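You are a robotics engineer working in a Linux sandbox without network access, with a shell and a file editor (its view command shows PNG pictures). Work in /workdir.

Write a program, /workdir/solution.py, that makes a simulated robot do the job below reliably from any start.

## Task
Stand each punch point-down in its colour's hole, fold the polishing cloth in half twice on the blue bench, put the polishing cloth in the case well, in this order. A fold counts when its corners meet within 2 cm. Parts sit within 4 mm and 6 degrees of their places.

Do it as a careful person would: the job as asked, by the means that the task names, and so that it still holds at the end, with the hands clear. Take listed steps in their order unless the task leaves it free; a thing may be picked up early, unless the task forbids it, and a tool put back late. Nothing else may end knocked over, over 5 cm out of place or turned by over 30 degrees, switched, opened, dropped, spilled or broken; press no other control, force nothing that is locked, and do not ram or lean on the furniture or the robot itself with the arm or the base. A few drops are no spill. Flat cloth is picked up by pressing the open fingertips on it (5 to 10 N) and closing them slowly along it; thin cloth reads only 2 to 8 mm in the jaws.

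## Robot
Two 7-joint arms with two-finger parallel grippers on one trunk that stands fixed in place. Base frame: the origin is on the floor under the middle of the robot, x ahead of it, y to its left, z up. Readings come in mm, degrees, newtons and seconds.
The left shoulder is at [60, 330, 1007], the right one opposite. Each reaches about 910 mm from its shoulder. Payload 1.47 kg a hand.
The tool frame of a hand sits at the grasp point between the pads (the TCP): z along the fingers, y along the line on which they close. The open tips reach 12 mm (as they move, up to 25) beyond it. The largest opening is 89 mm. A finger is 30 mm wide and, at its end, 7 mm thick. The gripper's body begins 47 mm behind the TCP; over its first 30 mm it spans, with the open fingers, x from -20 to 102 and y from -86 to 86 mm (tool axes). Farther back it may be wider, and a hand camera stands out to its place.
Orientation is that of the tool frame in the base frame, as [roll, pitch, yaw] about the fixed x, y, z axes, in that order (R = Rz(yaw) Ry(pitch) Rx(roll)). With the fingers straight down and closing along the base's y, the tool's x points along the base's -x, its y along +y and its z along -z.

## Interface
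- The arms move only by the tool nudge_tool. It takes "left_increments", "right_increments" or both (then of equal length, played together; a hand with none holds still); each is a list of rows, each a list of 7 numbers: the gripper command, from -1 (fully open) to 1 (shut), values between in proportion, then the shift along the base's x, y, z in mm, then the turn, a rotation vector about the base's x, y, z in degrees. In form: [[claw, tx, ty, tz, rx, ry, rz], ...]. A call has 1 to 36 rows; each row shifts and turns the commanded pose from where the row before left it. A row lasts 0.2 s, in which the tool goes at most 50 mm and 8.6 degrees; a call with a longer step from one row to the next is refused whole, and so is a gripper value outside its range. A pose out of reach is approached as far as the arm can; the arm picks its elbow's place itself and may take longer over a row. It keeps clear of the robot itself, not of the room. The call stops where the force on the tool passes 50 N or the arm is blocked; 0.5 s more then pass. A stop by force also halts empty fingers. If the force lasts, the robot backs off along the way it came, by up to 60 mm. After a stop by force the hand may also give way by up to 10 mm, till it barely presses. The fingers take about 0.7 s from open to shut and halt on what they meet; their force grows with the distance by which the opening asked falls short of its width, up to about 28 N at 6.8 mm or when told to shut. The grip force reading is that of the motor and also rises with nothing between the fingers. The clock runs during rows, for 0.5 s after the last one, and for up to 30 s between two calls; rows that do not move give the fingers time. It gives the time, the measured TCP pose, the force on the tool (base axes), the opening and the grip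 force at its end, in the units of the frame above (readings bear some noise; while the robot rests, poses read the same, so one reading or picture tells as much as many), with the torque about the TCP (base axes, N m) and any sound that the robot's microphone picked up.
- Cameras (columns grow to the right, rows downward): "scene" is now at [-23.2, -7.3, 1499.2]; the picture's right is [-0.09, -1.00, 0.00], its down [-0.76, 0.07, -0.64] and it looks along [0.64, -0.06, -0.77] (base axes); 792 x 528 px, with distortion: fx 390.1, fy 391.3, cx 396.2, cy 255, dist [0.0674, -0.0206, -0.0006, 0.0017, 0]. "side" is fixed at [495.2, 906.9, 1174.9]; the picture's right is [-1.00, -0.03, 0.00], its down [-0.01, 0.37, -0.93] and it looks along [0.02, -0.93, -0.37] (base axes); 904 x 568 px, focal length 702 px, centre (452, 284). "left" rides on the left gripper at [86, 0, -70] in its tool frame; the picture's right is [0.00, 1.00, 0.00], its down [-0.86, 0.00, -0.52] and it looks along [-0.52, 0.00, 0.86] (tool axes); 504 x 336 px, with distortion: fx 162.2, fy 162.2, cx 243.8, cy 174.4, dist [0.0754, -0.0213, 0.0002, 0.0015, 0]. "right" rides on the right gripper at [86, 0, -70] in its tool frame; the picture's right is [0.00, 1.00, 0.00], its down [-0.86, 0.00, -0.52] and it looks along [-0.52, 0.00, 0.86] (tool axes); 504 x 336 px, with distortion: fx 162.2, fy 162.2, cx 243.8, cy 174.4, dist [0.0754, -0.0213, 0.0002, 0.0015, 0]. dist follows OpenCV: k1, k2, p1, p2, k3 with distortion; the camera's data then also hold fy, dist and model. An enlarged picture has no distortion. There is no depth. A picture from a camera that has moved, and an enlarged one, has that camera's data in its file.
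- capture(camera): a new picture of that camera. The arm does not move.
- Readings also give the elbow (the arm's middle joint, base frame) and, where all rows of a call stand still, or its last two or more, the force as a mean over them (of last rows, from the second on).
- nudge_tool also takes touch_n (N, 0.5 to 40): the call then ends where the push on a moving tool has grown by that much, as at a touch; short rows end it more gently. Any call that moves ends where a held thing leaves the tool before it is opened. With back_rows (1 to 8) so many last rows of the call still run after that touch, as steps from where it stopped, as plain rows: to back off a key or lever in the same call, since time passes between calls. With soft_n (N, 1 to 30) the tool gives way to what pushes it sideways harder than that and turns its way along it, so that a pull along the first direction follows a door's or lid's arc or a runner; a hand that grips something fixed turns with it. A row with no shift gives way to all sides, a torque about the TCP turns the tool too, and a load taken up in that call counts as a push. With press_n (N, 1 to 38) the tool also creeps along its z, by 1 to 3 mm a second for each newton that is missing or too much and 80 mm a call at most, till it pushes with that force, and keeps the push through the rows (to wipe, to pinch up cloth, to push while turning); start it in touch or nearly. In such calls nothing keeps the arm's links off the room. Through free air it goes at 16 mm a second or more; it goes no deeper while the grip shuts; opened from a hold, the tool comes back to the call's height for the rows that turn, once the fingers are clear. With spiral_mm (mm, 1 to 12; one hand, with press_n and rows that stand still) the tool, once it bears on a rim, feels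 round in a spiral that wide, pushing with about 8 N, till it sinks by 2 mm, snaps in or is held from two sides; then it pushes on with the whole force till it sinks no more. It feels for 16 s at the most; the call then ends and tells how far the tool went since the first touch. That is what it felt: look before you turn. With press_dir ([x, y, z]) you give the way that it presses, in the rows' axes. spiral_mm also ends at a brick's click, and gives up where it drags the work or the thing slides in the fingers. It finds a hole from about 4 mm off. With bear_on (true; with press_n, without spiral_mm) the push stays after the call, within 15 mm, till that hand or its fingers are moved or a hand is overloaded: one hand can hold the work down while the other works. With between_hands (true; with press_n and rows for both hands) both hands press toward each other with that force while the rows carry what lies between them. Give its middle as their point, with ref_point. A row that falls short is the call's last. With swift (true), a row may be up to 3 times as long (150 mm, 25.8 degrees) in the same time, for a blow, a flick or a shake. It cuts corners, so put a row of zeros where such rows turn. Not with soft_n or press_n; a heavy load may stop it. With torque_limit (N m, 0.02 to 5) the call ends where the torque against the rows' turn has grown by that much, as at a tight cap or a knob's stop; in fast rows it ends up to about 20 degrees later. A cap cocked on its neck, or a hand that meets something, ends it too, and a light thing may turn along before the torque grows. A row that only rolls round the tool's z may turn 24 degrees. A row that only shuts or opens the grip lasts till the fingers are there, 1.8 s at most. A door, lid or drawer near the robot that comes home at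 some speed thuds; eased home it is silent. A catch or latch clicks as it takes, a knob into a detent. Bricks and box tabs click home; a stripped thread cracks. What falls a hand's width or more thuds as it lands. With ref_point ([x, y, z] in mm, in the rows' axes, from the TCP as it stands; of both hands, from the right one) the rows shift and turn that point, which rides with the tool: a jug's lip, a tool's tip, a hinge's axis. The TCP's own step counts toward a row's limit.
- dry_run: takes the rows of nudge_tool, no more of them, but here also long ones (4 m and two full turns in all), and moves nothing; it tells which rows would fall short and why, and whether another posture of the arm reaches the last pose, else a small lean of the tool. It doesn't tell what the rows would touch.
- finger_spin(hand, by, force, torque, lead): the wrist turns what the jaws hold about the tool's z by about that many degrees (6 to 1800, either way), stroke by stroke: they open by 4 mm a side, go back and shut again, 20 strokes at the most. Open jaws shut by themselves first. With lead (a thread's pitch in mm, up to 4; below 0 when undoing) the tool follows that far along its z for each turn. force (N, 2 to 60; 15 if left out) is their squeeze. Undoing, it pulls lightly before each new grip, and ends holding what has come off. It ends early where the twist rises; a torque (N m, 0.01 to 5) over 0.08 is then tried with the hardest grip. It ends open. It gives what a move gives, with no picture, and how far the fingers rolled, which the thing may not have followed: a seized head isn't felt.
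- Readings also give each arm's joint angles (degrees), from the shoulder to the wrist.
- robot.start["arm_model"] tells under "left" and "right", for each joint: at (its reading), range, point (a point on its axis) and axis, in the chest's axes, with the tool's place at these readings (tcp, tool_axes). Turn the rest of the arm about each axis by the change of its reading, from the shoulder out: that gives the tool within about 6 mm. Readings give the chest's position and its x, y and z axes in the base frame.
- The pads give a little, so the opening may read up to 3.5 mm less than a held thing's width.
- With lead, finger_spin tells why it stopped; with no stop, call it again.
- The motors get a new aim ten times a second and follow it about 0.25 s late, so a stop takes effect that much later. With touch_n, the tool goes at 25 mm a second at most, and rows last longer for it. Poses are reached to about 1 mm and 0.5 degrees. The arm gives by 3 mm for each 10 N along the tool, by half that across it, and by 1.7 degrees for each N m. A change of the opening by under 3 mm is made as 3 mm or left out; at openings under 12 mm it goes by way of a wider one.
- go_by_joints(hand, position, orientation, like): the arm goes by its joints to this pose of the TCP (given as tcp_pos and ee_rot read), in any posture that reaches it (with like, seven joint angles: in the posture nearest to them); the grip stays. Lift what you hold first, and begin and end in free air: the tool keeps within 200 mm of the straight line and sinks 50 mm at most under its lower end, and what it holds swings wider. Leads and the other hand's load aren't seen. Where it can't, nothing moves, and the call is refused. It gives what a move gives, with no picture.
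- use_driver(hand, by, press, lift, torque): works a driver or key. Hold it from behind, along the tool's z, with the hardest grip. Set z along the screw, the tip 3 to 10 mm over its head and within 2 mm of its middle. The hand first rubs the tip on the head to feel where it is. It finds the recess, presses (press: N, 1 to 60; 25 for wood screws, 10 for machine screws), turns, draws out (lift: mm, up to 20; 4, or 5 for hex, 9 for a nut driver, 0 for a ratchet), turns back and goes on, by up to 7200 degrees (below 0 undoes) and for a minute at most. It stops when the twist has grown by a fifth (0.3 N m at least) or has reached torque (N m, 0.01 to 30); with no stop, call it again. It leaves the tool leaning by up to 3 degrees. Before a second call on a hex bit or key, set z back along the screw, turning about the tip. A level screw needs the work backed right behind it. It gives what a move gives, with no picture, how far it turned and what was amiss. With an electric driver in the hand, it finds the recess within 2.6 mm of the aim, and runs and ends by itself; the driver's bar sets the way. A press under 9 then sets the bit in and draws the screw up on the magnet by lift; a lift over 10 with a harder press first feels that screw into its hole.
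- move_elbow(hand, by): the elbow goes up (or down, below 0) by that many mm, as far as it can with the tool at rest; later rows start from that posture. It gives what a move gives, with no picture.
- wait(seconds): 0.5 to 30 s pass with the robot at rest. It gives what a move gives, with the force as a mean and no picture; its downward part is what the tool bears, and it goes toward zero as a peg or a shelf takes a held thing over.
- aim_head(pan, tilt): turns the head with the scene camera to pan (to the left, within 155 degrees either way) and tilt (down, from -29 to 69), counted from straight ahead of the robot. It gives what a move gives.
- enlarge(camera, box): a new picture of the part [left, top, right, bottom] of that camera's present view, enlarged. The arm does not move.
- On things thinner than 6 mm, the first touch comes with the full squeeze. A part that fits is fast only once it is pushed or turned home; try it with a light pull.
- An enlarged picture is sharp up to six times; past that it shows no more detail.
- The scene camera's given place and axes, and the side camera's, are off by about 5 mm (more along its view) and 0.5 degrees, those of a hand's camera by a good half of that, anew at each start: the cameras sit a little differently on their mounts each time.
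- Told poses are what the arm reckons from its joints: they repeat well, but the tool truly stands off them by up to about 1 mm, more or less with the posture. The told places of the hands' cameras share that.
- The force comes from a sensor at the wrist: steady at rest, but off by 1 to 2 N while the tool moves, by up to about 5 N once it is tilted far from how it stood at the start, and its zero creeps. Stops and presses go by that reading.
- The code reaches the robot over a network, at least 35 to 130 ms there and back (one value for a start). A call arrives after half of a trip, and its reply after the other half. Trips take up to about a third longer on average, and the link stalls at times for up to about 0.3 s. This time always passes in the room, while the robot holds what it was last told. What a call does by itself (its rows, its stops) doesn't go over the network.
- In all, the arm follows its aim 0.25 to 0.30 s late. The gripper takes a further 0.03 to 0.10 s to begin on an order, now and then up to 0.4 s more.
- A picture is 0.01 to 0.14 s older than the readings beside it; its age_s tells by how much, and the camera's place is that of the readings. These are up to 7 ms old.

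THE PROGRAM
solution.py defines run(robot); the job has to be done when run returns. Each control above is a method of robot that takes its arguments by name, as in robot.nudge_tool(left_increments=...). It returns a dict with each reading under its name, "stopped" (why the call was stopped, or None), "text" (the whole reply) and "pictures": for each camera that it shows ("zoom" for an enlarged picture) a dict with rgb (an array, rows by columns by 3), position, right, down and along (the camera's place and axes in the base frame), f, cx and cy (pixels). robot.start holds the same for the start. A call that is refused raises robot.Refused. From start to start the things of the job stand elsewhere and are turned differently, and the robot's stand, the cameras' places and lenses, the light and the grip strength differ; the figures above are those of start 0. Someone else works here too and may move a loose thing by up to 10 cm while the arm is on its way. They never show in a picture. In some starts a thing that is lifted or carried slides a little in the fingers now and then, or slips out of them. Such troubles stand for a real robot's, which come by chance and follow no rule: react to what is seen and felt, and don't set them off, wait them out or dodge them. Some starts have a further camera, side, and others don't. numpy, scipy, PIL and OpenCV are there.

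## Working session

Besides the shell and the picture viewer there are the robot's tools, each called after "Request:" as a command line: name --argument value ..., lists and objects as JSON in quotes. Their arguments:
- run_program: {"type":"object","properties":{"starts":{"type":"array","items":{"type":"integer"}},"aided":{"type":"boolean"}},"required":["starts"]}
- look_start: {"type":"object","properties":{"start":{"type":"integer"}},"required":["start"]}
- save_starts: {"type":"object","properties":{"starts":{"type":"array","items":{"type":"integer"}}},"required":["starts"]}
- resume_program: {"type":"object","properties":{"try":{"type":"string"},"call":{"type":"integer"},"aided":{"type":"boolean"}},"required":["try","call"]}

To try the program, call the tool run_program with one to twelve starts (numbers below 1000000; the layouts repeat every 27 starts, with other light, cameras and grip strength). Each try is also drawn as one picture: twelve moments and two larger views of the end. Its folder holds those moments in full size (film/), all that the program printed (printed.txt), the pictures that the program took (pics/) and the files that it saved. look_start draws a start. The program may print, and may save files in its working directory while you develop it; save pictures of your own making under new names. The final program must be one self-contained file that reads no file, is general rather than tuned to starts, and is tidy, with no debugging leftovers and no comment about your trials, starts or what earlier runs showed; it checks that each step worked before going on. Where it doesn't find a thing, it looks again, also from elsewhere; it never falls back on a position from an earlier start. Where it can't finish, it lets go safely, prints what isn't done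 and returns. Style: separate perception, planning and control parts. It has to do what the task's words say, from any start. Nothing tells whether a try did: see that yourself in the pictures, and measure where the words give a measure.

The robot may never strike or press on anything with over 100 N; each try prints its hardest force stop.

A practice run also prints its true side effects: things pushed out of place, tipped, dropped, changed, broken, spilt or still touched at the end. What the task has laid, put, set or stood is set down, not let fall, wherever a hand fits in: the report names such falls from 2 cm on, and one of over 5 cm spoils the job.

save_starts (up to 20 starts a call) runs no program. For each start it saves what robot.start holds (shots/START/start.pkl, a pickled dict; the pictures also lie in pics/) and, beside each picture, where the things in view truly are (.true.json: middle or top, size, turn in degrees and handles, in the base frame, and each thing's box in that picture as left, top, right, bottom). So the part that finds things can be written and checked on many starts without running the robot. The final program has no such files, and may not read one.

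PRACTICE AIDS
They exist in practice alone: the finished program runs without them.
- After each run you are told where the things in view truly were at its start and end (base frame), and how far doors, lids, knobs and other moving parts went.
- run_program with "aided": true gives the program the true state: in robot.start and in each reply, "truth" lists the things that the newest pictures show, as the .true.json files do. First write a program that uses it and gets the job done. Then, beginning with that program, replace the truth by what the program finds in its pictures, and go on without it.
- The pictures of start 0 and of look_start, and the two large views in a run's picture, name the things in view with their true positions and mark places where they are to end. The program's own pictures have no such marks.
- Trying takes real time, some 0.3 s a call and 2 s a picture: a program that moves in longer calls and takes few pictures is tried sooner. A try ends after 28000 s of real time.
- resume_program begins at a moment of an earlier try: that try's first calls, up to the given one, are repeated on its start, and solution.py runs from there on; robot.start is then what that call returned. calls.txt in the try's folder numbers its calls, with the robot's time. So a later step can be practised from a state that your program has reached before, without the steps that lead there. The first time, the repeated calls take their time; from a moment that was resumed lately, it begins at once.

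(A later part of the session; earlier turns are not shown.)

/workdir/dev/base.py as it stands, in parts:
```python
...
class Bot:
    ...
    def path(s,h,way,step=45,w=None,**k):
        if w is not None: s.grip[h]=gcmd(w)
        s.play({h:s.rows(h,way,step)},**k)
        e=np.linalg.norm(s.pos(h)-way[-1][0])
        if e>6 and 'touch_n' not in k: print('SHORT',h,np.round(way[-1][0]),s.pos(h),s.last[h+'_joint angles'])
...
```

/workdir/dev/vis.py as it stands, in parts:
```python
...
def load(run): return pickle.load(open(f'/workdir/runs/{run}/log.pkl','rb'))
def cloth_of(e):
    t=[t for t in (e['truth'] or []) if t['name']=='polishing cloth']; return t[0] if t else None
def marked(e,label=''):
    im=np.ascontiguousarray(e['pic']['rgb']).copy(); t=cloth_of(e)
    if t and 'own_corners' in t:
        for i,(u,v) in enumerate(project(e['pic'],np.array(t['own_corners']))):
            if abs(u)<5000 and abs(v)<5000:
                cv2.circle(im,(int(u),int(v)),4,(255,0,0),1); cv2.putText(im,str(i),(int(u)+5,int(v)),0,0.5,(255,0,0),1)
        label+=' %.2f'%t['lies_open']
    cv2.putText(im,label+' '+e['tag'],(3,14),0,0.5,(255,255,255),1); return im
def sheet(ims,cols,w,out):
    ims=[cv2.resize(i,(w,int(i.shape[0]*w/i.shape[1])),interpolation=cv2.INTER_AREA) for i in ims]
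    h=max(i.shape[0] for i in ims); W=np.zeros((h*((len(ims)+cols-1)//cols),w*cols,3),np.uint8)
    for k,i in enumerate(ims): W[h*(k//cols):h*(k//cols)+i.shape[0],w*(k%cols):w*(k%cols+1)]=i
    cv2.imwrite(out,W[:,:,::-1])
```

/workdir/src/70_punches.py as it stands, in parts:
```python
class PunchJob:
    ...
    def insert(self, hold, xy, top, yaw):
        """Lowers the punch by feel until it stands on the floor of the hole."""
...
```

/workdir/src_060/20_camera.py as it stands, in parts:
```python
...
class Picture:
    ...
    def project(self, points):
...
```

```bash
cd /workdir; cut -c1-200 runs/064_start108/printed.txt | head -30; echo; cut -c1-170 runs/064_start121/printed.txt | head -150 | grep -v -E "folded\?|flat\?"
```

```text
#8 13 case [617.3, 141.6] 338.2
#14 24 mount left [-0.4, 0.0, -1.8, -0.1, -0.1, -0.0]
#22 33 case [615.9, 145.2] 338.9
#28 44 mount right [3.7, 1.1, -3.4, -0.1, 0.0, 0.1]
#33 53 rack [671.1, -234.4] -5.2 9
#40 66  over None true foot 818.0 tilt 0
#42 68 case [618.6, 143.4] 338.8
#45 73  over None true foot 820.0 tilt 0
#148 235 case [619.7, 143.5] 338.8
#150 237 holes 7 {'white': array([561.91921017, 166.00022587]), 'orange': array([504.13222647, 188.46496524])}
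#163 272  spiral [5.9, -11.7, 37.4]
#172 298  spiral [4.4, -3.0, 34.0]
#181 324  spiral [1.1, 0.9, 32.7]
#190 350  spiral [0.3, 2.0, 32.5]
#199 376  spiral [0.2, 2.3, 32.2]
#206 392 rack [671.6, -234.5] -5.4 0
#208 395 case [620.1, 144.8] 337.7
#210 397 holes 8 {}
#212 399 rack [671.1, -235.1] -5.7 0
#214 402 case [619.2, 144.9] 337.9
#216 404 holes 9 {}
#218 406 case [620.1, 144.1] 337.8
#220 408 holes 9 {}
#224 414 case [619.9, 145.1] 337.3
#229 419 cloth [567.1, 339.7] | open 0.36 top 51 d [74, 197, 218]  
#229 419 flat? 0.344 [194.8, 167.4, 135.9, 141.7]
#235 431 cloth [412.8, 548.4] | open 0.35 top 47 d [68, 194, 201]  
#235 431 corner [516.0, 530.6] 186.5 5.8
#242 448 cloth [534.7, 464.5] | open 0.67 top 14 d [91, 291, 424]  
#242 448 flat? 0.629 [363.3, 78.1, 284.1, 285.6]

#8 12 case [662.9, -106.7] 207.5
#14 24 mount left [1.4, 0.8, 1.5, -0.0, -0.1, -0.1]
#22 35 case [660.5, -107.1] 207.0
#28 46 mount right [1.6, -4.2, 4.7, -0.0, 0.1, -0.0]
#33 54 rack [598.6, -332.6] -15.4 9
#86 129 rack [598.4, -332.3] -15.2 5
#148 222 case [662.4, -106.3] 207.1
#150 225 holes 9 {}
#154 232 case [661.1, -105.3] 207.6
#159 238 cloth [482.7, 336.9] | open 0.38 top 57 d [89, 214, 235]  
#166 248 cloth [416.2, 424.2] | open 0.37 top 57 d [76, 224, 232]  
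#166 248 corner [527.9, 412.2] 194.2 17.2
#173 265 cloth [559.2, 366.4] | open 0.68 top 17 d [184, 295, 419]  
#179 276 cloth [435.9, 421.1] | open 0.68 top 24 d [183, 293, 408]  
#179 276 corner [579.4, 452.6] 191.1 2.3
#186 293 cloth [548.0, 359.9] | open 0.98 top 8 d [287, 396, 421] [1, 1, 1, 1] 
#208 331 cloth [550.6, 358.6] | open 1.00 top 5 d [291, 409, 421] [1, 1, 1, 1] 
#208 331 tent [552.7, 358.5] -56.6 [13.0, 13.0, 16.0, 16.0, 14.0, 6.0, 2.0, 1.0]
#217 354  hold (2.4, 27.8) (2.4, 28.3)
#226 370 cloth [600.0, 284.5] | open 0.52 top 19 d [8, 11, 290, 297, 298, 304] [1, 1, 1, 3] 
#232 380 cloth [498.5, 598.7] | open 0.52 top 19 d [7, 12, 291, 297, 298, 304] [1, 1, 1, 3] 
#242 396 cloth [499.3, 597.5] | open 0.52 top 17 d [7, 12, 290, 296, 297, 303] [1, 1, 1, 3] 
#248 404 cloth [462.0, 599.0] | open 0.52 top 18 d [6, 11, 290, 295, 297, 302] [1, 1, -6, -7] 
#251 413  hold (3.2, 27.8)
#253 416  page 294.5 12.8 -5.0
#259 426 cloth [533.3, 597.7] | open 0.28 top 26 d [7, 9, 9, 13, 16, 17] 595,673,2 603,663,1 596,667,6 611,668,1 
#265 433 cloth [533.8, 598.3] | open 0.28 top 26 d [3, 10, 13, 15, 19, 20] 595,673,2 604,664,1 594,674,5 613,668,1 
#267 436 case [660.4, -105.4] 207.6
#267 436 lay left [180, 0]
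#274 448 cloth [381.4, 596.6] | open 0.28 top 25 d [3, 11, 13, 15, 19, 21] 444,672,2 452,662,1 443,673,5 462,666,1 
#277 456  hold (4.5, 28.1)
#286 477 case [661.1, -105.3] 207.6
#288 478 cloth well [608.8, -5.1] (array([597.,  -8.]), -6.4) | open 0.28 top 32 d [10, 10, 11, 13, 21, 24] 624,87,7 630,79,7 611,88,9 635,88,9 [597.0, -7.0, 751.0]
#294 497  hold (1.6, 26.7)
#304 514 case [661.2, -105.9] 207.6
#306 516 cloth well [608.8, -5.8] None | open 0.18 top 63 d [53, 128, 169]  [529.0, 311.0, 759.0]
#311 523 cloth [531.0, 302.4] | open 0.18 top 63 d [53, 128, 169]  
#318 538 cloth [388.3, 421.5] | open 0.19 top 50 d [46, 138, 172]  
#318 538 corner [482.6, 425.9] 189.9 21.5
#325 555 cloth [648.7, 350.6] | open 0.23 top 51 d [42, 192, 231]  
#332 566 cloth [427.8, 427.4] | open 0.23 top 46 d [37, 196, 221]  
#332 566 corner [538.1, 433.6] 185.0 11.3
#339 583 cloth [642.1, 341.7] | open 0.26 top 56 d [74, 236, 241]  
#345 593 cloth [438.6, 432.4] | open 0.26 top 47 d [95, 238, 239]  
#345 593 corner [545.2, 413.6] 154.6 5.3
#352 610 cloth [557.0, 355.3] | open 0.63 top 20 d [166, 287, 390]  
#359 623 cloth [416.7, 429.9] | open 0.64 top 17 d [163, 282, 382]  
#359 623 corner [567.8, 418.4] 180.7 5.5
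#366 640 cloth [557.7, 368.3] | open 0.95 top 19 d [253, 395, 396] [1, 1, 1, 1] 
#372 651 cloth [497.9, 422.9] | open 0.96 top 16 d [281, 398, 413] [-1, 1, 1, 1] 
#372 651 corner [688.9, 464.6] 191.7 3.2
#379 669 cloth [551.9, 353.4] | open 0.65 top 15 d [151, 295, 417]  
#386 681 cloth [429.9, 421.5] | open 0.65 top 27 d [148, 288, 407]  
#386 681 corner [566.6, 449.3] 187.1 6.2
#393 698 cloth [546.1, 361.0] | open 0.98 top 6 d [287, 397, 423] [1, 1, 1, 1] 
#415 738 cloth [547.8, 361.1] | open 1.00 top 6 d [289, 410, 422] [1, 1, 1, 1] 
#415 738 tent [549.9, 361.2] -56.8 [13.0, 13.0, 17.0, 16.0, 15.0, 6.0, 2.0, 1.0]
#424 762  hold (2.4, 28.1) (2.4, 27.8)
#433 781 cloth [595.7, 287.6] | open 0.51 top 19 d [4, 8, 294, 296, 299, 300] [3, 1, 1, 3] 
#439 792 cloth [501.3, 598.4] | open 0.51 top 20 d [5, 8, 294, 296, 298, 300] [2, 1, 1, 3] 
#449 808 cloth [502.6, 596.7] | open 0.51 top 15 d [4, 8, 293, 295, 298, 300] [3, 1, 1, 3] 
#455 817 cloth [461.7, 599.7] | open 0.51 top 16 d [4, 7, 289, 291, 293, 295] [3, 1, -12, -10] 
#457 823  hold (2.9, 27.8)
#459 826  page 293.1 14.9 0.9
#465 836 cloth [535.2, 595.5] | open 0.28 top 14 d [4, 5, 5, 6, 8, 9] 609,665,2 612,663,1 606,664,6 615,665,4 
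#471 844 cloth [536.1, 595.5] | open 0.28 top 14 d [4, 5, 6, 6, 8, 10] 609,666,2 611,663,1 605,665,6 615,665,3 
#473 847 case [660.9, -105.0] 207.6
#473 847 lay left [180, 0]
#480 860 cloth [377.7, 598.6] | open 0.28 top 12 d [4, 4, 5, 6, 8, 10] 448,672,2 451,670,1 445,671,6 454,672,3 
#483 868  hold (6.1, 27.3)
#492 890 case [661.0, -105.5] 207.5
#494 891 cloth well [608.8, -5.4] (array([598., -11.]), -9.3) | open 0.28 top 24 d [9, 11, 11, 15, 16, 24] 639,78,14 631,81,7 617,86,10 632,87,14 [598.0, -9.0, 750.0]
#500 910  hold (3.2, 28.2)
#510 927 case [661.0, -105.5] 207.6
#512 928 cloth well [608.6, -5.4] None | open 0.24 top 52 d [42, 78, 111]  [516.0, 313.0, 757.0]
#517 934 cloth [519.7, 306.8] | open 0.24 top 52 d [42, 78, 111]  
#523 944 cloth [400.9, 420.1] | open 0.24 top 46 d [43, 82, 113]  
#523 944 corner [491.2, 429.5] 232.3 22.2
#530 962 cloth [606.7, 389.2] | open 0.43 top 25 d [22, 59, 214, 227, 274, 286] [1, 2, 3, 1] 
#536 977 cloth [451.8, 431.2] | open 0.43 top 26 d [17, 61, 204, 216, 264, 276] [1, 3, 5, 1] 
#536 977 corner [593.4, 414.4] 187.6 3.7
#543 996 cloth [592.3, 377.7] | open 0.50 top 24 d [17, 19, 256, 270, 273, 287] [1, 6, 2, 8] 
#550 1008 cloth [498.5, 598.0] | open 0.50 top 25 d [17, 19, 252, 265, 270, 283] [1, 6, 3, 7] 
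#556 1016 cloth [456.7, 600.0] | open 0.50 top 25 d [18, 20, 255, 269, 274, 288] [1, 5, 1, 3] 
#558 1024  hold (3.2, 27.9)
#560 1026  page 288.2 9.5 1.9
#566 1036 cloth [532.4, 599.3] | open 0.25 top 27 d [5, 9, 11, 19, 22, 25] 598,527,1 579,524,3 601,527,5 601,536,6 
#572 1044 cloth [532.7, 600.3] | open 0.26 top 24 d [5, 9, 9, 19, 23, 23] 600,529,1 581,526,3 604,529,4 601,537,6 
#574 1047 case [660.6, -105.7] 207.5
#574 1047 lay left [180, 0]
#580 1058 cloth [375.7, 599.5] | open 0.26 top 23 d [4, 8, 9, 20, 23, 23] 446,532,1 427,527,3 449,532,4 446,539,6 
#583 1067  hold (14.1, 24.1)
#592 1089 case [661.3, -105.3] 207.6
#594 1091 cloth well [608.9, -5.1] (array([603.,  -7.]), -3.9) | open 0.28 top 35 d [9, 14, 20, 23, 29, 34] 694,-23,7 682,-39,8 696,-57,8 689,-51,10 [602.0, -10.0, 754.0]
#600 1108  hold (1.3, 21.3)
#606 1119 case [661.0, -105.4] 207.6
#608 1120 cloth well [608.7, -5.2] (array([616.,  -7.]), -15.0) | open 0.24 top 85 d [33, 70, 110]  [622.0, -1.0, 765.0]
#613 1133  hold (7.7, 17.0)
#623 1149 case [661.0, -105.8] 207.6
#625 1150 cloth well [608.7, -5.7] None | open 0.20 top 65 d [24, 42, 65, 80, 102, 136] [3, 5, 1, 6] [532.0, 326.0, 760.0]
#630 1156 cloth [530.0, 324.7] | open 0.20 top 65 d [24, 42, 65, 80, 102, 136] [3, 5, 1, 6] 
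#637 1167 cloth [415.3, 427.3] | open 0.21 top 50 d [6, 54, 59, 101, 105, 156] [1, 5, 3, 3] 
#637 1167 corner [518.2, 429.3] 188.7 20.6
#644 1184 cloth [617.2, 368.2] | open 0.40 top 29 d [49, 217, 265]  
#650 1200 cloth [457.5, 428.7] | open 0.42 top 36 d [58, 240, 284]  
#650 1200 corner [597.0, 438.1] 202.1 12.7
#657 1214 cloth [545.4, 354.2] | open 0.95 top 10 d [282, 391, 416] [1, 1, 1, 8] 
#679 1254 cloth [545.2, 354.0] | open 0.99 top 9 d [288, 406, 420] [1, 1, 1, 6] 
#679 1254 tent [546.5, 355.3] -55.7 [11.0, 12.0, 15.0, 17.0, 15.0, 6.0, 2.0, 1.0]
#688 1280  hold (2.4, 22.3) (2.4, 28.3)
#697 1300 cloth [582.7, 298.9] | open 0.52 top 14 d [7, 8, 293, 294, 297, 299] [1, 2, 2, 9] 
```

```bash
cd /workdir; cut -c1-170 runs/064_start117/printed.txt | head -90 | grep -v -E "flat\?"; grep -B1 -A1 "well" runs/064_start121/printed.txt | grep folded; cut -c1-170 runs/064_start119/printed.txt | head -22;  cut -c1-170 runs/064_start133/printed.txt | head -36 | grep -v flat
```

```text
#8 13 case [616.3, -114.5] 103.9
#14 24 mount left [0.4, 0.3, 0.3, 0.1, -0.0, -0.4]
#22 35 case [619.3, -111.2] 104.2
#28 44 mount right [2.3, 2.4, 5.2, -0.1, 0.1, -0.0]
#33 52 rack [597.5, -388.2] -9.3 9
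#124 204 rack [596.6, -387.8] -9.6 2
#150 243 case [618.2, -114.6] 104.3
#152 248 holes 9 {}
#156 258 case [617.4, -114.7] 104.3
#161 266 cloth [531.8, 286.4] | open 0.39 top 55 d [80, 239, 251]  
#167 280 cloth [468.6, 374.0] | open 0.45 top 41 d [92, 193, 219]  
#167 280 corner [591.6, 445.3] 204.7 10.3
#174 298 cloth [612.9, 335.2] | open 0.84 top 17 d [203, 339, 366]  
#180 310 cloth [537.9, 406.9] | open 0.66 top 27 d [175, 286, 340]  
#180 310 corner [703.0, 315.4] 163.0 7.3
#187 330 cloth [608.0, 345.4] | open 0.62 top 17 d [165, 289, 364]  
#193 342 cloth [471.5, 395.0] | open 0.63 top 20 d [163, 289, 373]  
#193 342 corner [620.8, 422.8] 184.3 6.3
#200 360 cloth [609.2, 325.2] | open 0.86 top 16 d [208, 343, 371]  
#206 372 cloth [544.0, 404.2] | open 0.70 top 24 d [201, 303, 351]  
#206 372 corner [716.1, 324.7] 164.9 7.7
#213 390 cloth [613.3, 328.2] | open 0.52 top 23 d [165, 266, 360]  
#219 403 cloth [460.1, 402.2] | open 0.53 top 28 d [159, 263, 349]  
#219 403 corner [574.8, 369.0] 163.2 5.8
#226 421 cloth [595.6, 334.3] | open 0.97 top 10 d [287, 393, 421] [1, 1, 1, 1] 
#248 462 cloth [597.0, 335.6] | open 0.99 top 7 d [292, 407, 422] [1, 1, 1, 1] 
#248 462 tent [599.9, 335.9] -57.3 [15.0, 15.0, 18.0, 22.0, 20.0, 11.0, 8.0, 7.0]
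#257 488  hold (2.8, 19.2) (2.8, 17.3)
#266 505 cloth [618.4, 291.2] | open 0.52 top 21 d [4, 18, 291, 294, 298, 302] [3, 1, 1, 2] 
#266 505 folded? [2.5, 8.8] 0.952
#272 516 cloth [551.0, 596.8] | open 0.51 top 21 d [5, 19, 292, 296, 300, 304] [3, 1, 1, 2] 
#282 533 cloth [548.7, 591.2] | open 0.51 top 20 d [3, 19, 290, 293, 299, 302] [2, 1, 1, 3] 
#288 541 cloth [504.8, 598.6] | open 0.51 top 21 d [3, 21, 291, 294, 296, 299] [2, 1, -13, -1] 
#290 548  hold (3.6, 28.3)
#292 550  page 291.0 16.8 0.5
#298 561 cloth [575.2, 596.0] | open 0.28 top 21 d [3, 7, 9, 18, 21, 21] 651,670,2 648,670,1 646,650,7 643,667,4 
#304 569 cloth [575.3, 596.3] | open 0.28 top 20 d [3, 5, 8, 16, 19, 19] 651,670,2 648,670,1 647,652,6 644,668,4 
#304 569 folded? [3.0, 3.0] 0.963
#306 573 case [617.3, -114.8] 104.3
#306 573 lay right [0, 180]
#312 585 cloth [426.3, 211.4] | open 0.26 top 19 d [3, 6, 8, 15, 18, 18] 501,286,2 498,287,1 495,270,6 493,285,4 
#318 594 cloth [426.1, 89.9] | open 0.27 top 19 d [3, 6, 8, 15, 18, 18] 502,164,2 499,164,1 496,147,6 494,162,4 
#323 606  hold (12.8, 27.7)
#332 627 case [618.3, -114.5] 104.3
#334 629 cloth well [727.8, -86.7] (array([724., -85.]), -0.3) | open 0.28 top 63 d [33, 148, 172]  [709.0, -79.0, 765.0]
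#334 629 folded? [21.2, 40.4] 0.784
#339 641  hold (6.4, 15.6)
#349 661 case [618.4, -114.6] 104.3
#351 662 cloth well [727.9, -86.6] None | open 0.23 top 57 d [10, 41, 162, 171, 172, 180] [3, 1, 1, 14] [587.0, 251.0, 757.0]
#356 668 cloth [591.8, 255.5] | open 0.23 top 57 d [10, 41, 162, 171, 172, 180] [3, 1, 1, 14] 
#356 668 folded? [-14.6, 47.9] 0.692
#356 668 folded? [-14.6, -99.6] 0.692
#362 678 cloth [470.4, 385.7] | open 0.28 top 46 d [21, 29, 170, 173, 189, 193] [5, 1, 1, 16] 
#362 678 corner [571.9, 416.5] 204.8 9.4
#369 696 cloth [641.5, 344.1] | open 0.53 top 35 d [23, 103, 275, 295, 296, 318] [1, 1, 1, 1] 
#369 696 folded? [24.5, 4.3] 0.840
#375 708 cloth [510.0, 394.8] | open 0.53 top 26 d [30, 292, 316]  
#375 708 corner [665.9, 406.4] 169.9 4.2
#382 726 cloth [594.6, 319.9] | open 0.67 top 17 d [145, 295, 415]  
#382 726 folded? [147.3, 1.0] 0.626
#388 738 cloth [480.2, 389.9] | open 0.67 top 29 d [144, 293, 407]  
#388 738 corner [611.5, 421.8] 193.6 5.6
#395 756 cloth [598.3, 330.3] | open 0.98 top 10 d [285, 391, 422] [1, 1, 1, 3] 
#395 756 folded? [145.6, 7.0] 0.927
#417 794 cloth [600.7, 330.0] | open 1.00 top 5 d [289, 405, 422] [1, 1, 1, 3] 
#417 794 tent [602.4, 330.0] -56.7 [13.0, 14.0, 17.0, 17.0, 15.0, 8.0, 5.0, 4.0]
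#426 822  hold (2.4, 28.3) (2.4, 28.4)
#435 840 cloth [650.6, 256.1] | open 0.51 top 18 d [5, 6, 292, 296, 297, 301] [1, 3, 2, 1] 
#435 840 folded? [4.6, 6.9] 0.948
#441 851 cloth [551.0, 598.6] | open 0.51 top 18 d [6, 8, 292, 296, 298, 302] [1, 3, 1, 1] 
#451 868 cloth [552.0, 597.2] | open 0.50 top 21 d [5, 10, 291, 294, 297, 300] [1, 3, 1, 1] 
#457 876 cloth [508.9, 598.8] | open 0.50 top 27 d [6, 9, 288, 292, 293, 297] [-9, -6, 1, 1] 
#459 883  hold (2.8, 28.4)
#461 886  page 288.6 10.7 0.8
#467 895 cloth [588.3, 596.2] | open 0.28 top 23 d [5, 9, 9, 9, 12, 13] 655,669,5 664,671,3 657,666,2 662,659,1 
#473 903 cloth [588.9, 596.3] | open 0.28 top 23 d [5, 9, 9, 9, 12, 13] 657,669,5 666,671,3 659,666,2 664,659,1 
#473 903 folded? [4.8, 6.7] 0.968
#475 906 case [617.3, -114.7] 104.3
#475 906 lay right [0, 180]
#482 921 cloth [429.0, 210.0] | open 0.28 top 14 d [5, 8, 9, 10, 11, 13] 495,285,5 505,286,3 498,282,2 503,275,1 
#288 478 folded? [13.0, 14.9] 0.934
#494 891 folded? [10.7, 14.8] 0.942
#594 1091 folded? [8.0, 23.4] 0.881
#759 1410 folded? [7.3, 10.4] 0.954
#8 12 case [711.6, 44.2] 341.2
#14 22 mount left [-1.1, 1.8, -0.8, -0.0, 0.1, 0.3]
#22 32 case [714.5, 46.0] 341.2
#28 42 mount right [0.2, 2.7, -1.4, 0.0, 0.1, -0.3]
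#33 51 rack [505.8, -323.1] 12.1 9
#40 67  over None true foot 817.0 tilt 0
#42 69 case [712.8, 46.7] 341.6
#45 74  over None true foot 818.0 tilt 0
STOPPED 50 87.6 stopped in row 2 (right hand): it sank and bears again, or is held from two sides; the commanded pose is now the measured one
#50 88  spiral [-1.4, -5.2, 0.2]
#61 103 rack [505.8, -323.6] 11.9 8
#159 259 case [711.0, 46.9] 341.6
#163 267 holes 8 {}
#165 273 rack [505.8, -324.3] 11.5 0
#167 277 case [712.4, 46.6] 341.3
#171 284 holes 8 {}
#173 289  spots 0.48 0.16 0.00
#175 292  spots 0.48 0.00 0.00
#177 296  spots 0.00 0.00 0.00
#179 299  spots 0.25 0.00 0.00
#181 303  spots 0.00 0.00 0.02
#185 310  spots 0.31 0.13 0.00
#8 13 case [693.7, -201.3] 170.7
#14 23 mount left [0.4, -0.2, 0.7, -0.3, 0.0, -0.1]
#22 33 case [686.4, -198.2] 170.9
#28 43 mount right [3.1, -3.6, 0.7, 0.1, 0.1, -0.0]
#33 51 rack [597.5, -401.1] 2.1 9
#100 145 rack [597.3, -401.0] 1.9 4
#150 216 case [692.0, -198.5] 171.0
#152 219 holes 9 {}
#156 226 case [693.0, -199.8] 171.0
#161 233 cloth [501.6, 219.1] | open 0.43 top 55 d [78, 240, 264]  
#168 244 cloth [403.1, 427.1] | open 0.44 top 36 d [71, 226, 235]  
#168 244 corner [543.1, 404.1] 180.2 5.6
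#175 261 cloth [552.9, 352.5] | open 0.71 top 17 d [167, 305, 420]  
#181 272 cloth [453.4, 420.1] | open 0.72 top 19 d [167, 300, 414]  
#181 272 corner [598.4, 450.2] 189.9 2.9
#188 290 cloth [551.9, 359.8] | open 0.98 top 10 d [286, 395, 423] [5, 1, 1, 1] 
#210 328 cloth [551.7, 358.4] | open 1.00 top 6 d [289, 409, 422] [1, 1, 1, 1] 
#210 328 tent [554.0, 357.8] -56.4 [13.0, 13.0, 16.0, 16.0, 14.0, 6.0, 2.0, 2.0]
#219 362  hold (2.3, 20.8) (2.7, 10.5)
#228 380 cloth [602.1, 281.2] | open 0.51 top 18 d [7, 7, 293, 297, 297, 301] [3, 1, 1, 3] 
#228 380 folded? [1.9, 3.4] 0.962
#234 390 cloth [504.1, 600.0] | open 0.51 top 19 d [6, 7, 294, 297, 298, 301] [2, 1, 1, 3] 
#244 406 cloth [505.3, 598.6] | open 0.52 top 16 d [5, 8, 293, 295, 298, 300] [3, 1, 1, 3] 
#250 415 cloth [467.8, 600.7] | open 0.51 top 17 d [7, 8, 288, 293, 293, 298] [3, 1, -12, -9] 
#252 421  hold (3.0, 27.9)
#254 424  page 290.3 14.2 -0.3
#260 433 cloth [537.4, 599.0] | open 0.28 top 14 d [3, 5, 6, 8, 9, 10] 603,673,2 608,669,1 601,669,5 611,670,2 
#266 441 cloth [538.0, 599.0] | open 0.28 top 14 d [4, 5, 6, 7, 9, 10] 604,673,2 608,669,1 602,669,5 612,670,2 
#266 441 folded? [2.1, 2.3] 0.965
#268 444 case [692.8, -200.1] 171.0
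#268 444 lay right [180, 0]
#274 457 cloth [377.9, 162.3] | open 0.27 top 11 d [4, 5, 6, 6, 9, 10] 443,238,2 447,234,1 442,234,5 451,235,2 
#280 466 cloth [377.8, 90.9] | open 0.27 top 11 d [4, 5, 6, 7, 9, 10] 444,166,2 448,162,1 442,162,5 452,163,2 
```

```bash
cd /workdir; cat src/25_case_seen.py; cat dev/show.py dev/vis.py
```

```text
def unlike_bench(rgb):
    """0 on the blue bench, rising to 1 on grey and on warm colours."""
    r, _, b = np.moveaxis(cv2.GaussianBlur(rgb, (0, 0), 0.8), -1, 0)
    blueness = (b - r) / (b + r + 30)
    typical = np.percentile(blueness[b > 0], 80) if (b > 0).any() else 0
    return np.where(b > 0, np.clip((typical - blueness) / 0.18, 0, 1), 1).astype(np.float32)


RING_RGB = {"white": (200, 192, 186), "yellow": (205, 162, 85), "orange": (208, 112, 55), "red": (175, 55, 38),
            "pink": (200, 140, 152), "purple": (100, 70, 132), "blue": (50, 95, 158), "green": (62, 128, 62),
            "black": (50, 45, 42)}
SLEEVE_RGB = {"white": (160, 155, 147), "yellow": (130, 92, 5), "orange": (168, 68, 3), "red": (110, 8, 4),
              "pink": (172, 102, 124), "purple": (46, 28, 68), "blue": (6, 55, 108), "green": (11, 87, 34),
              "black": (15, 14, 14)}
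WOOD_RGB = (112, 74, 50)


def tint(rgb):
    """A colour as a point that shade and glare move little: its hue, and a share of its brightness."""
    hue, saturation, value = cv2.cvtColor(np.float32([[rgb]]) + 4, cv2.COLOR_RGB2HSV)[0, 0]
    return np.r_[1.5 * unit(hue) * np.clip((saturation - 0.15) / 0.35, 0, 1), 0.4 * np.log(value)]


def ring_mismatch(picture, colour, xy):
    """How unlike that colour's ring the picture is round a hole at xy."""
    seen = picture.sample(circle(xy, np.mean(Case.RING), HOLE_TOP, 24)[None])
    return length(tint(np.median(seen[0], 0)) - tint(RING_RGB[colour]))


def shows_ring(picture, colour, xy):
    """Whether the ring at xy is more like that colour's than like any other."""
    return colour == min(COLOURS, key=lambda other: ring_mismatch(picture, other, xy))


def case_pattern(cell):
    grid = pattern_grid(Case.HALF_LENGTH, Case.BAR_HALF_WIDTH - 2, cell / 3)
    pattern = np.full(grid.shape[:2] + (3,), WOOD_RGB, np.float32)
    for colour in COLOURS:
        radius = np.linalg.norm(grid - Case([0, 0], 0).hole(colour), axis=-1)
        pattern[radius < Case.RING[1]] = RING_RGB[colour]
        pattern[radius < Case.RING[0]] = (25, 15, 10)
    return cv2.resize(pattern, None, fx=1 / 3, fy=1 / 3, interpolation=cv2.INTER_AREA)


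def rim_edges(xy, radii):
    """Points on circles round a hole, with the short normals across which to compare."""
    outward = circle([0, 0], 1, 0, 40)
    points = [at_height(xy, HOLE_TOP) + radius * outward for radius in radii]
    return np.concatenate(points), 0.7 * np.concatenate([outward] * len(radii))


def fit_edges(picture, points, normals, middle, angle, reach):
    """(strength, middle, angle) that lay the edges of a thing, given in its own frame, on those in the picture."""
    def placed(middle, angle):
        R = turn("z", angle)
        return points @ R.T + at_height(middle, 0), normals @ R.T

    guesses = [(*snap(picture, *(a[::3] for a in placed(middle, angle + off)), reach), angle + off)
               for off in np.arange(-2, 2.1, 0.5)]
    _, shift, angle = max(guesses, key=lambda guess: guess[0])
    start = np.array([*(middle + shift), 2 * angle])
    fit = optimize.minimize(lambda p: -edge_strength(picture, *(a[None] for a in placed(p[:2], p[2] / 2)))[0],
                            start, method="Nelder-Mead", options=dict(
                                initial_simplex=start + np.vstack([np.zeros(3), 0.5 * np.eye(3)]), xatol=0.05))
    return -fit.fun, fit.x[:2], fit.x[2] / 2


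def row_edges(radii):
    """The rims of a row of nine holes, in the row's own frame."""
    rims = [rim_edges([k * PITCH, 0], radii) for k in range(-4, 5)]
    return [np.concatenate(part) for part in zip(*rims)]


def is_wood(rgb):
    r, g, b = np.moveaxis(rgb, -1, 0)
    return (r > 1.22 * b + 2) & (r > 1.14 * g) & (b > 0.42 * g)


def spot_case(picture, around, half):
    """The case, roughly, from afar: a wooden oblong with the rings along one of its sides."""
    view = TopView(picture, around, half + 170, WELL_RIM, cell=5.0)
    size = np.array([Case.HALF_LENGTH, (Case.BAR_HALF_WIDTH - Case.WELL_FRONT) / 2])
    pattern = oblong_pattern(size, 35, view.cell)
    wood = is_wood(cv2.blur(view.rgb, (2, 2))).astype(np.float32)
    fit, centre, angle = best_match(view, wood, pattern, np.arange(0, 180, 3), cv2.TM_CCOEFF)
    if fit < 0.4 * pattern.size * pattern.var():
        return None
    sides = [Case(centre + (size[1] - Case.BAR_HALF_WIDTH) * unit(own + 90), own) for own in (angle, angle + 180)]
    return max((match_rings(picture, side, 30, 6) for side in sides), key=lambda match: match[0])[1]


def match_rings(picture, guess, reach, swing):
    """(likeness, case) for the row of rings, within that reach and angle of the guess."""
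    view = TopView(picture, guess.middle, Case.HALF_LENGTH + reach, HOLE_TOP, cell=3.0)
    likeness, *place = best_match(view, view.rgb, case_pattern(view.cell), guess.angle + np.arange(-swing, swing + 1, 2),
                                  within=reach)
    return likeness, Case(*place)


def find_case(picture, guess, reach):
    """The case, exactly, from a close look at its rings; None unless it lies near the guess.
    The rings' edges place the row, and their colours tell which hole is which."""
    rough = match_rings(picture, guess, reach, 2 * int(reach / 8))[1]
    strength, middle, angle = fit_edges(picture, *row_edges(Case.RING), rough.middle, rough.angle, 6.0)
    case = min((Case(middle + k * PITCH * unit(angle), angle) for k in range(-2, 3)),
               key=lambda case: sum(ring_mismatch(picture, colour, case.hole(colour)) for colour in COLOURS))
    margins = case.place(pattern_grid(140, 17, 17)[:, ::2])
    wood = is_wood(picture.sample(at_height(margins, HOLE_TOP))).mean()
    return case if strength > 0.45 and wood > 0.5 else None


def ring_contrast(picture, colour, places):
    """0 to 1 for each place: how plainly the wood gives way to that colour at both edges of a ring round it."""
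    own = np.sqrt(np.add(RING_RGB[colour], 12.0)) - np.sqrt(np.add(WOOD_RGB, 12.0))

    def shade(radius):
        seen = picture.sample(at_height(places, HOLE_TOP)[:, None] + circle([0, 0], radius, 0, 40))
        return np.sqrt(seen + 12) @ own / (own @ own)

    steps = [shade(radius + side) - shade(radius - side) for radius, side in zip(Case.RING, (0.8, -0.8))]
    return np.clip(2 * np.array(steps), 0, 1).mean((0, 2))


def find_hole(picture, colour, near, reach):
    """The middle of that colour's ring, if it lies within reach of `near`."""
    places = near + pattern_grid(reach, reach, 0.5).reshape(-1, 2)
    contrast = ring_contrast(picture, colour, places)
    rough = places[np.argmax(contrast)]
    return rough + snap(picture, *rim_edges(rough, Case.RING), 0)[1] if contrast.max() > 0.5 else None


def mount_error(sightings):
    """How a hand's camera sits off its told place, from pictures of the rings taken in different poses.
    `sightings` pairs each picture with the case as found in it."""
    rings = [(picture, colour, at_height(xy, HOLE_TOP)) for picture, case in sightings for colour in COLOURS
             if (xy := find_hole(picture, colour, case.hole(colour), 2.0)) is not None]

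    def misfit(p):
        true = Case(p[6:8], p[8])
        off = [picture.meet(seen, picture.shifted(p[:6]))[:2] - true.hole(colour) for picture, colour, seen in rings]
        return np.r_[np.ravel(off) / 0.8, p[:3] / 2.0, p[3:6] / 0.3]

    last = sightings[-1][1]
    fit = optimize.least_squares(misfit, [*np.zeros(6), *last.middle, last.angle], loss="soft_l1")
    return fit.x[:6], Case(fit.x[6:8], fit.x[8])


Rack = namedtuple("Rack", "middle angle punches")
RACK_HALF = np.array([150.0, 25.0])
RACK_HOLE_RADIUS = 7.8


def locate_rack(picture, around, half):
    """(middle, angle) of the rack: the one long, narrow thing on the bench."""
    view = TopView(picture, around, half + 170, HOLE_TOP, 4.0)
    solid = cv2.morphologyEx(unlike_bench(view.rgb), cv2.MORPH_CLOSE, np.ones((5, 5)))
    narrow = cv2.morphologyEx(solid, cv2.MORPH_TOPHAT, cv2.getStructuringElement(cv2.MORPH_ELLIPSE, (29, 29)))
    narrow[np.linalg.norm(view.xy - around, axis=-1) > half + 150] = 0
    fit, middle, angle = best_match(view, narrow, oblong_pattern(RACK_HALF, 16, view.cell), np.arange(-90, 90, 3), cv2.TM_CCOEFF)
    if fit < 0.3 * 300 * 50 / view.cell ** 2 / 2:
        return None
    view = TopView(picture, middle, 200, HOLE_TOP, 1.0)
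    return best_match(view, unlike_bench(view.rgb), oblong_pattern(RACK_HALF, 16, view.cell),
                      angle + np.arange(-6, 6.1, 0.5), cv2.TM_CCOEFF)[1:]


def sleeve_mismatch(picture, colour, xy):
    """How unlike that colour's sleeve the picture is where the sleeve of a punch standing at xy would be."""
    heights = head_height(colour) - np.linspace(SLEEVE[0] + 6, SLEEVE[1] - 4, 12)
    toward = PUNCH_RADIUS * unit(bearing(picture.position[:2] - xy) + np.array([-25, 0, 25])).T
    seen = picture.sample(at_height(np.tile(xy + toward[:, None], (1, 12, 1)), heights))
    return length(tint(np.median(seen.reshape(-1, 3), 0)) - tint(SLEEVE_RGB[colour]))


def punches_in_holes(picture, colours, holes):
    """{colour: name} for those of the punches that stand in one of the holes, given as {name: xy}."""
    def doubt(colour, xy):
        strength, shift = snap(picture, *punch_edges(picture, colour, xy), 3.0)
        return sleeve_mismatch(picture, colour, xy + shift) + 2 * (1 - strength)

    doubts = np.array([[doubt(colour, xy) for xy in holes.values()] for colour in colours]).reshape(len(colours), len(holes))
    pairs = zip(*optimize.linear_sum_assignment(np.minimum(doubts, 1.4)))
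    return {colours[i]: list(holes)[k] for i, k in pairs if doubts[i, k] < 1.4}


def find_rack(picture, around, half, colours):
    """The rack, with the places of those punches among `colours` that stand in it."""
    located = locate_rack(picture, around, half)
    if located is None:
        return None
    strength, middle, angle = fit_edges(picture, *row_edges([RACK_HOLE_RADIUS]), *located, 13.0)
    holes = dict(enumerate(row_holes(middle, angle)))
    punches = {colour: holes[k] for colour, k in punches_in_holes(picture, colours, holes).items()}
    return Rack(middle, angle, punches) if strength > 0.3 else None


def punch_edges(picture, colour, xy):
    """The edges that the camera sees on a standing punch: its sides, its head and the sleeve's ends."""
    top, facing = head_height(colour), bearing(picture.position[:2] - xy)
    points, normals = [], []
    for side in (-1, 1):
        outward = np.r_[unit(facing + side * 86), 0]
        for drop in np.linspace(2, SLEEVE[1], 24):
            points.append(at_height(xy, top - drop) + (PUNCH_RADIUS + 0.1) * outward)
            normals.append(0.5 * outward)
    for outward in circle([0, 0], 1, 0, 32):
        points.append(at_height(xy, top) + HEAD_RADIUS * outward)
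        normals.append(0.5 * outward)
    for drop, angle in product(SLEEVE, np.linspace(-65, 65, 12)):
        outward = np.r_[unit(facing + angle), 0]
        points.append(at_height(xy, top - drop) + PUNCH_RADIUS * outward)
        normals.append(0.5 * outward)
    return np.array(points), np.array(normals)


def find_punch(picture, colour, near, reach):
    """Where that colour's punch stands upright and fully down, if within reach of `near`."""
    strength, shift = snap(picture, *punch_edges(picture, colour, near), reach)
    return near + shift if strength > 0.5 and sleeve_mismatch(picture, colour, near + shift) < 1.6 else None
#!/usr/bin/env python3
import sys,glob,os,re; sys.path.insert(0,'/workdir/dev')
from vis import *
run=sys.argv[1]; cols=int(sys.argv[2]); w=int(sys.argv[3]); pat=sys.argv[4] if len(sys.argv)>4 else '.'
ims=[]
for d in sorted(glob.glob(f'/workdir/runs/{run}*')):
    n=os.path.basename(d)
    if not os.path.exists(d+'/log.pkl'): continue
    L=load(n); L=[e for e,nx in zip(L,L[1:]+[None]) if not(nx and nx['n']==e['n']+1 and nx['tag']==e['tag'] and nx['cam']==e['cam'] and e['pic'].get('dist') is not None)]
    ims+=[marked(e,n[9:]) for e in L if re.search(pat,e['tag']) and not(e['tag']=='start' and e['cam']=='scene')]
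sheet(ims,cols,w,'/workdir/v/a.png')
import sys,pickle,numpy as np,cv2
sys.path.insert(0,'/workdir/dev')
from base import project
def load(run): return pickle.load(open(f'/workdir/runs/{run}/log.pkl','rb'))
def cloth_of(e):
    t=[t for t in (e['truth'] or []) if t['name']=='polishing cloth']; return t[0] if t else None
def marked(e,label=''):
    im=np.ascontiguousarray(e['pic']['rgb']).copy(); t=cloth_of(e)
    if t and 'own_corners' in t:
        for i,(u,v) in enumerate(project(e['pic'],np.array(t['own_corners']))):
            if abs(u)<5000 and abs(v)<5000:
                cv2.circle(im,(int(u),int(v)),4,(255,0,0),1); cv2.putText(im,str(i),(int(u)+5,int(v)),0,0.5,(255,0,0),1)
        label+=' %.2f'%t['lies_open']
    cv2.putText(im,label+' '+e['tag'],(3,14),0,0.5,(255,255,255),1); return im
def sheet(ims,cols,w,out):
    ims=[cv2.resize(i,(w,int(i.shape[0]*w/i.shape[1])),interpolation=cv2.INTER_AREA) for i in ims]
    h=max(i.shape[0] for i in ims); W=np.zeros((h*((len(ims)+cols-1)//cols),w*cols,3),np.uint8)
    for k,i in enumerate(ims): W[h*(k//cols):h*(k//cols)+i.shape[0],w*(k%cols):w*(k%cols+1)]=i
    cv2.imwrite(out,W[:,:,::-1])
```

```bash
cd /workdir; cat > dev/wells.py <<'E'
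import sys; sys.path.insert(0,'/workdir/dev')
from vis import *
import glob,os
def crop(e,label,half=115):
    t=cloth_of(e); c=np.array(t['centre'],float); im=marked(e); 
    P=project(e['pic'],np.array([c+[dx,dy,0] for dx in(-half,half) for dy in(-half,half)]))
    a=np.maximum(P.min(0),0).astype(int); b=P.max(0).astype(int); im=im[a[1]:b[1],a[0]:b[0]]
    im=cv2.resize(im,(400,400),interpolation=cv2.INTER_CUBIC); K=np.array(t['own_corners'])
    cv2.putText(im,'%s #%d g%d t%d'%(label,e['n'],max(np.linalg.norm(p-q) for p in K for q in K),t['top_z']-740),(3,14),0,0.5,(255,255,255),1); return im
if __name__=='__main__':
    ims=[]
    for spec in sys.argv[1:]:
        run,ns=spec.split(':'); L=load(run)
        for n in ns.split(','): ims.append(crop([e for e in L if e['n']==int(n)][0],run[9:]))
    sheet(ims,4,400,'/workdir/v/a.png')
E
python dev/wells.py 064_start121:288,494,594,759 064_start133:296,394 064_start117:334,505 064_start108:355 064_start122:284 064_start119:383 062_start93:41
```

```text
(no output)
```

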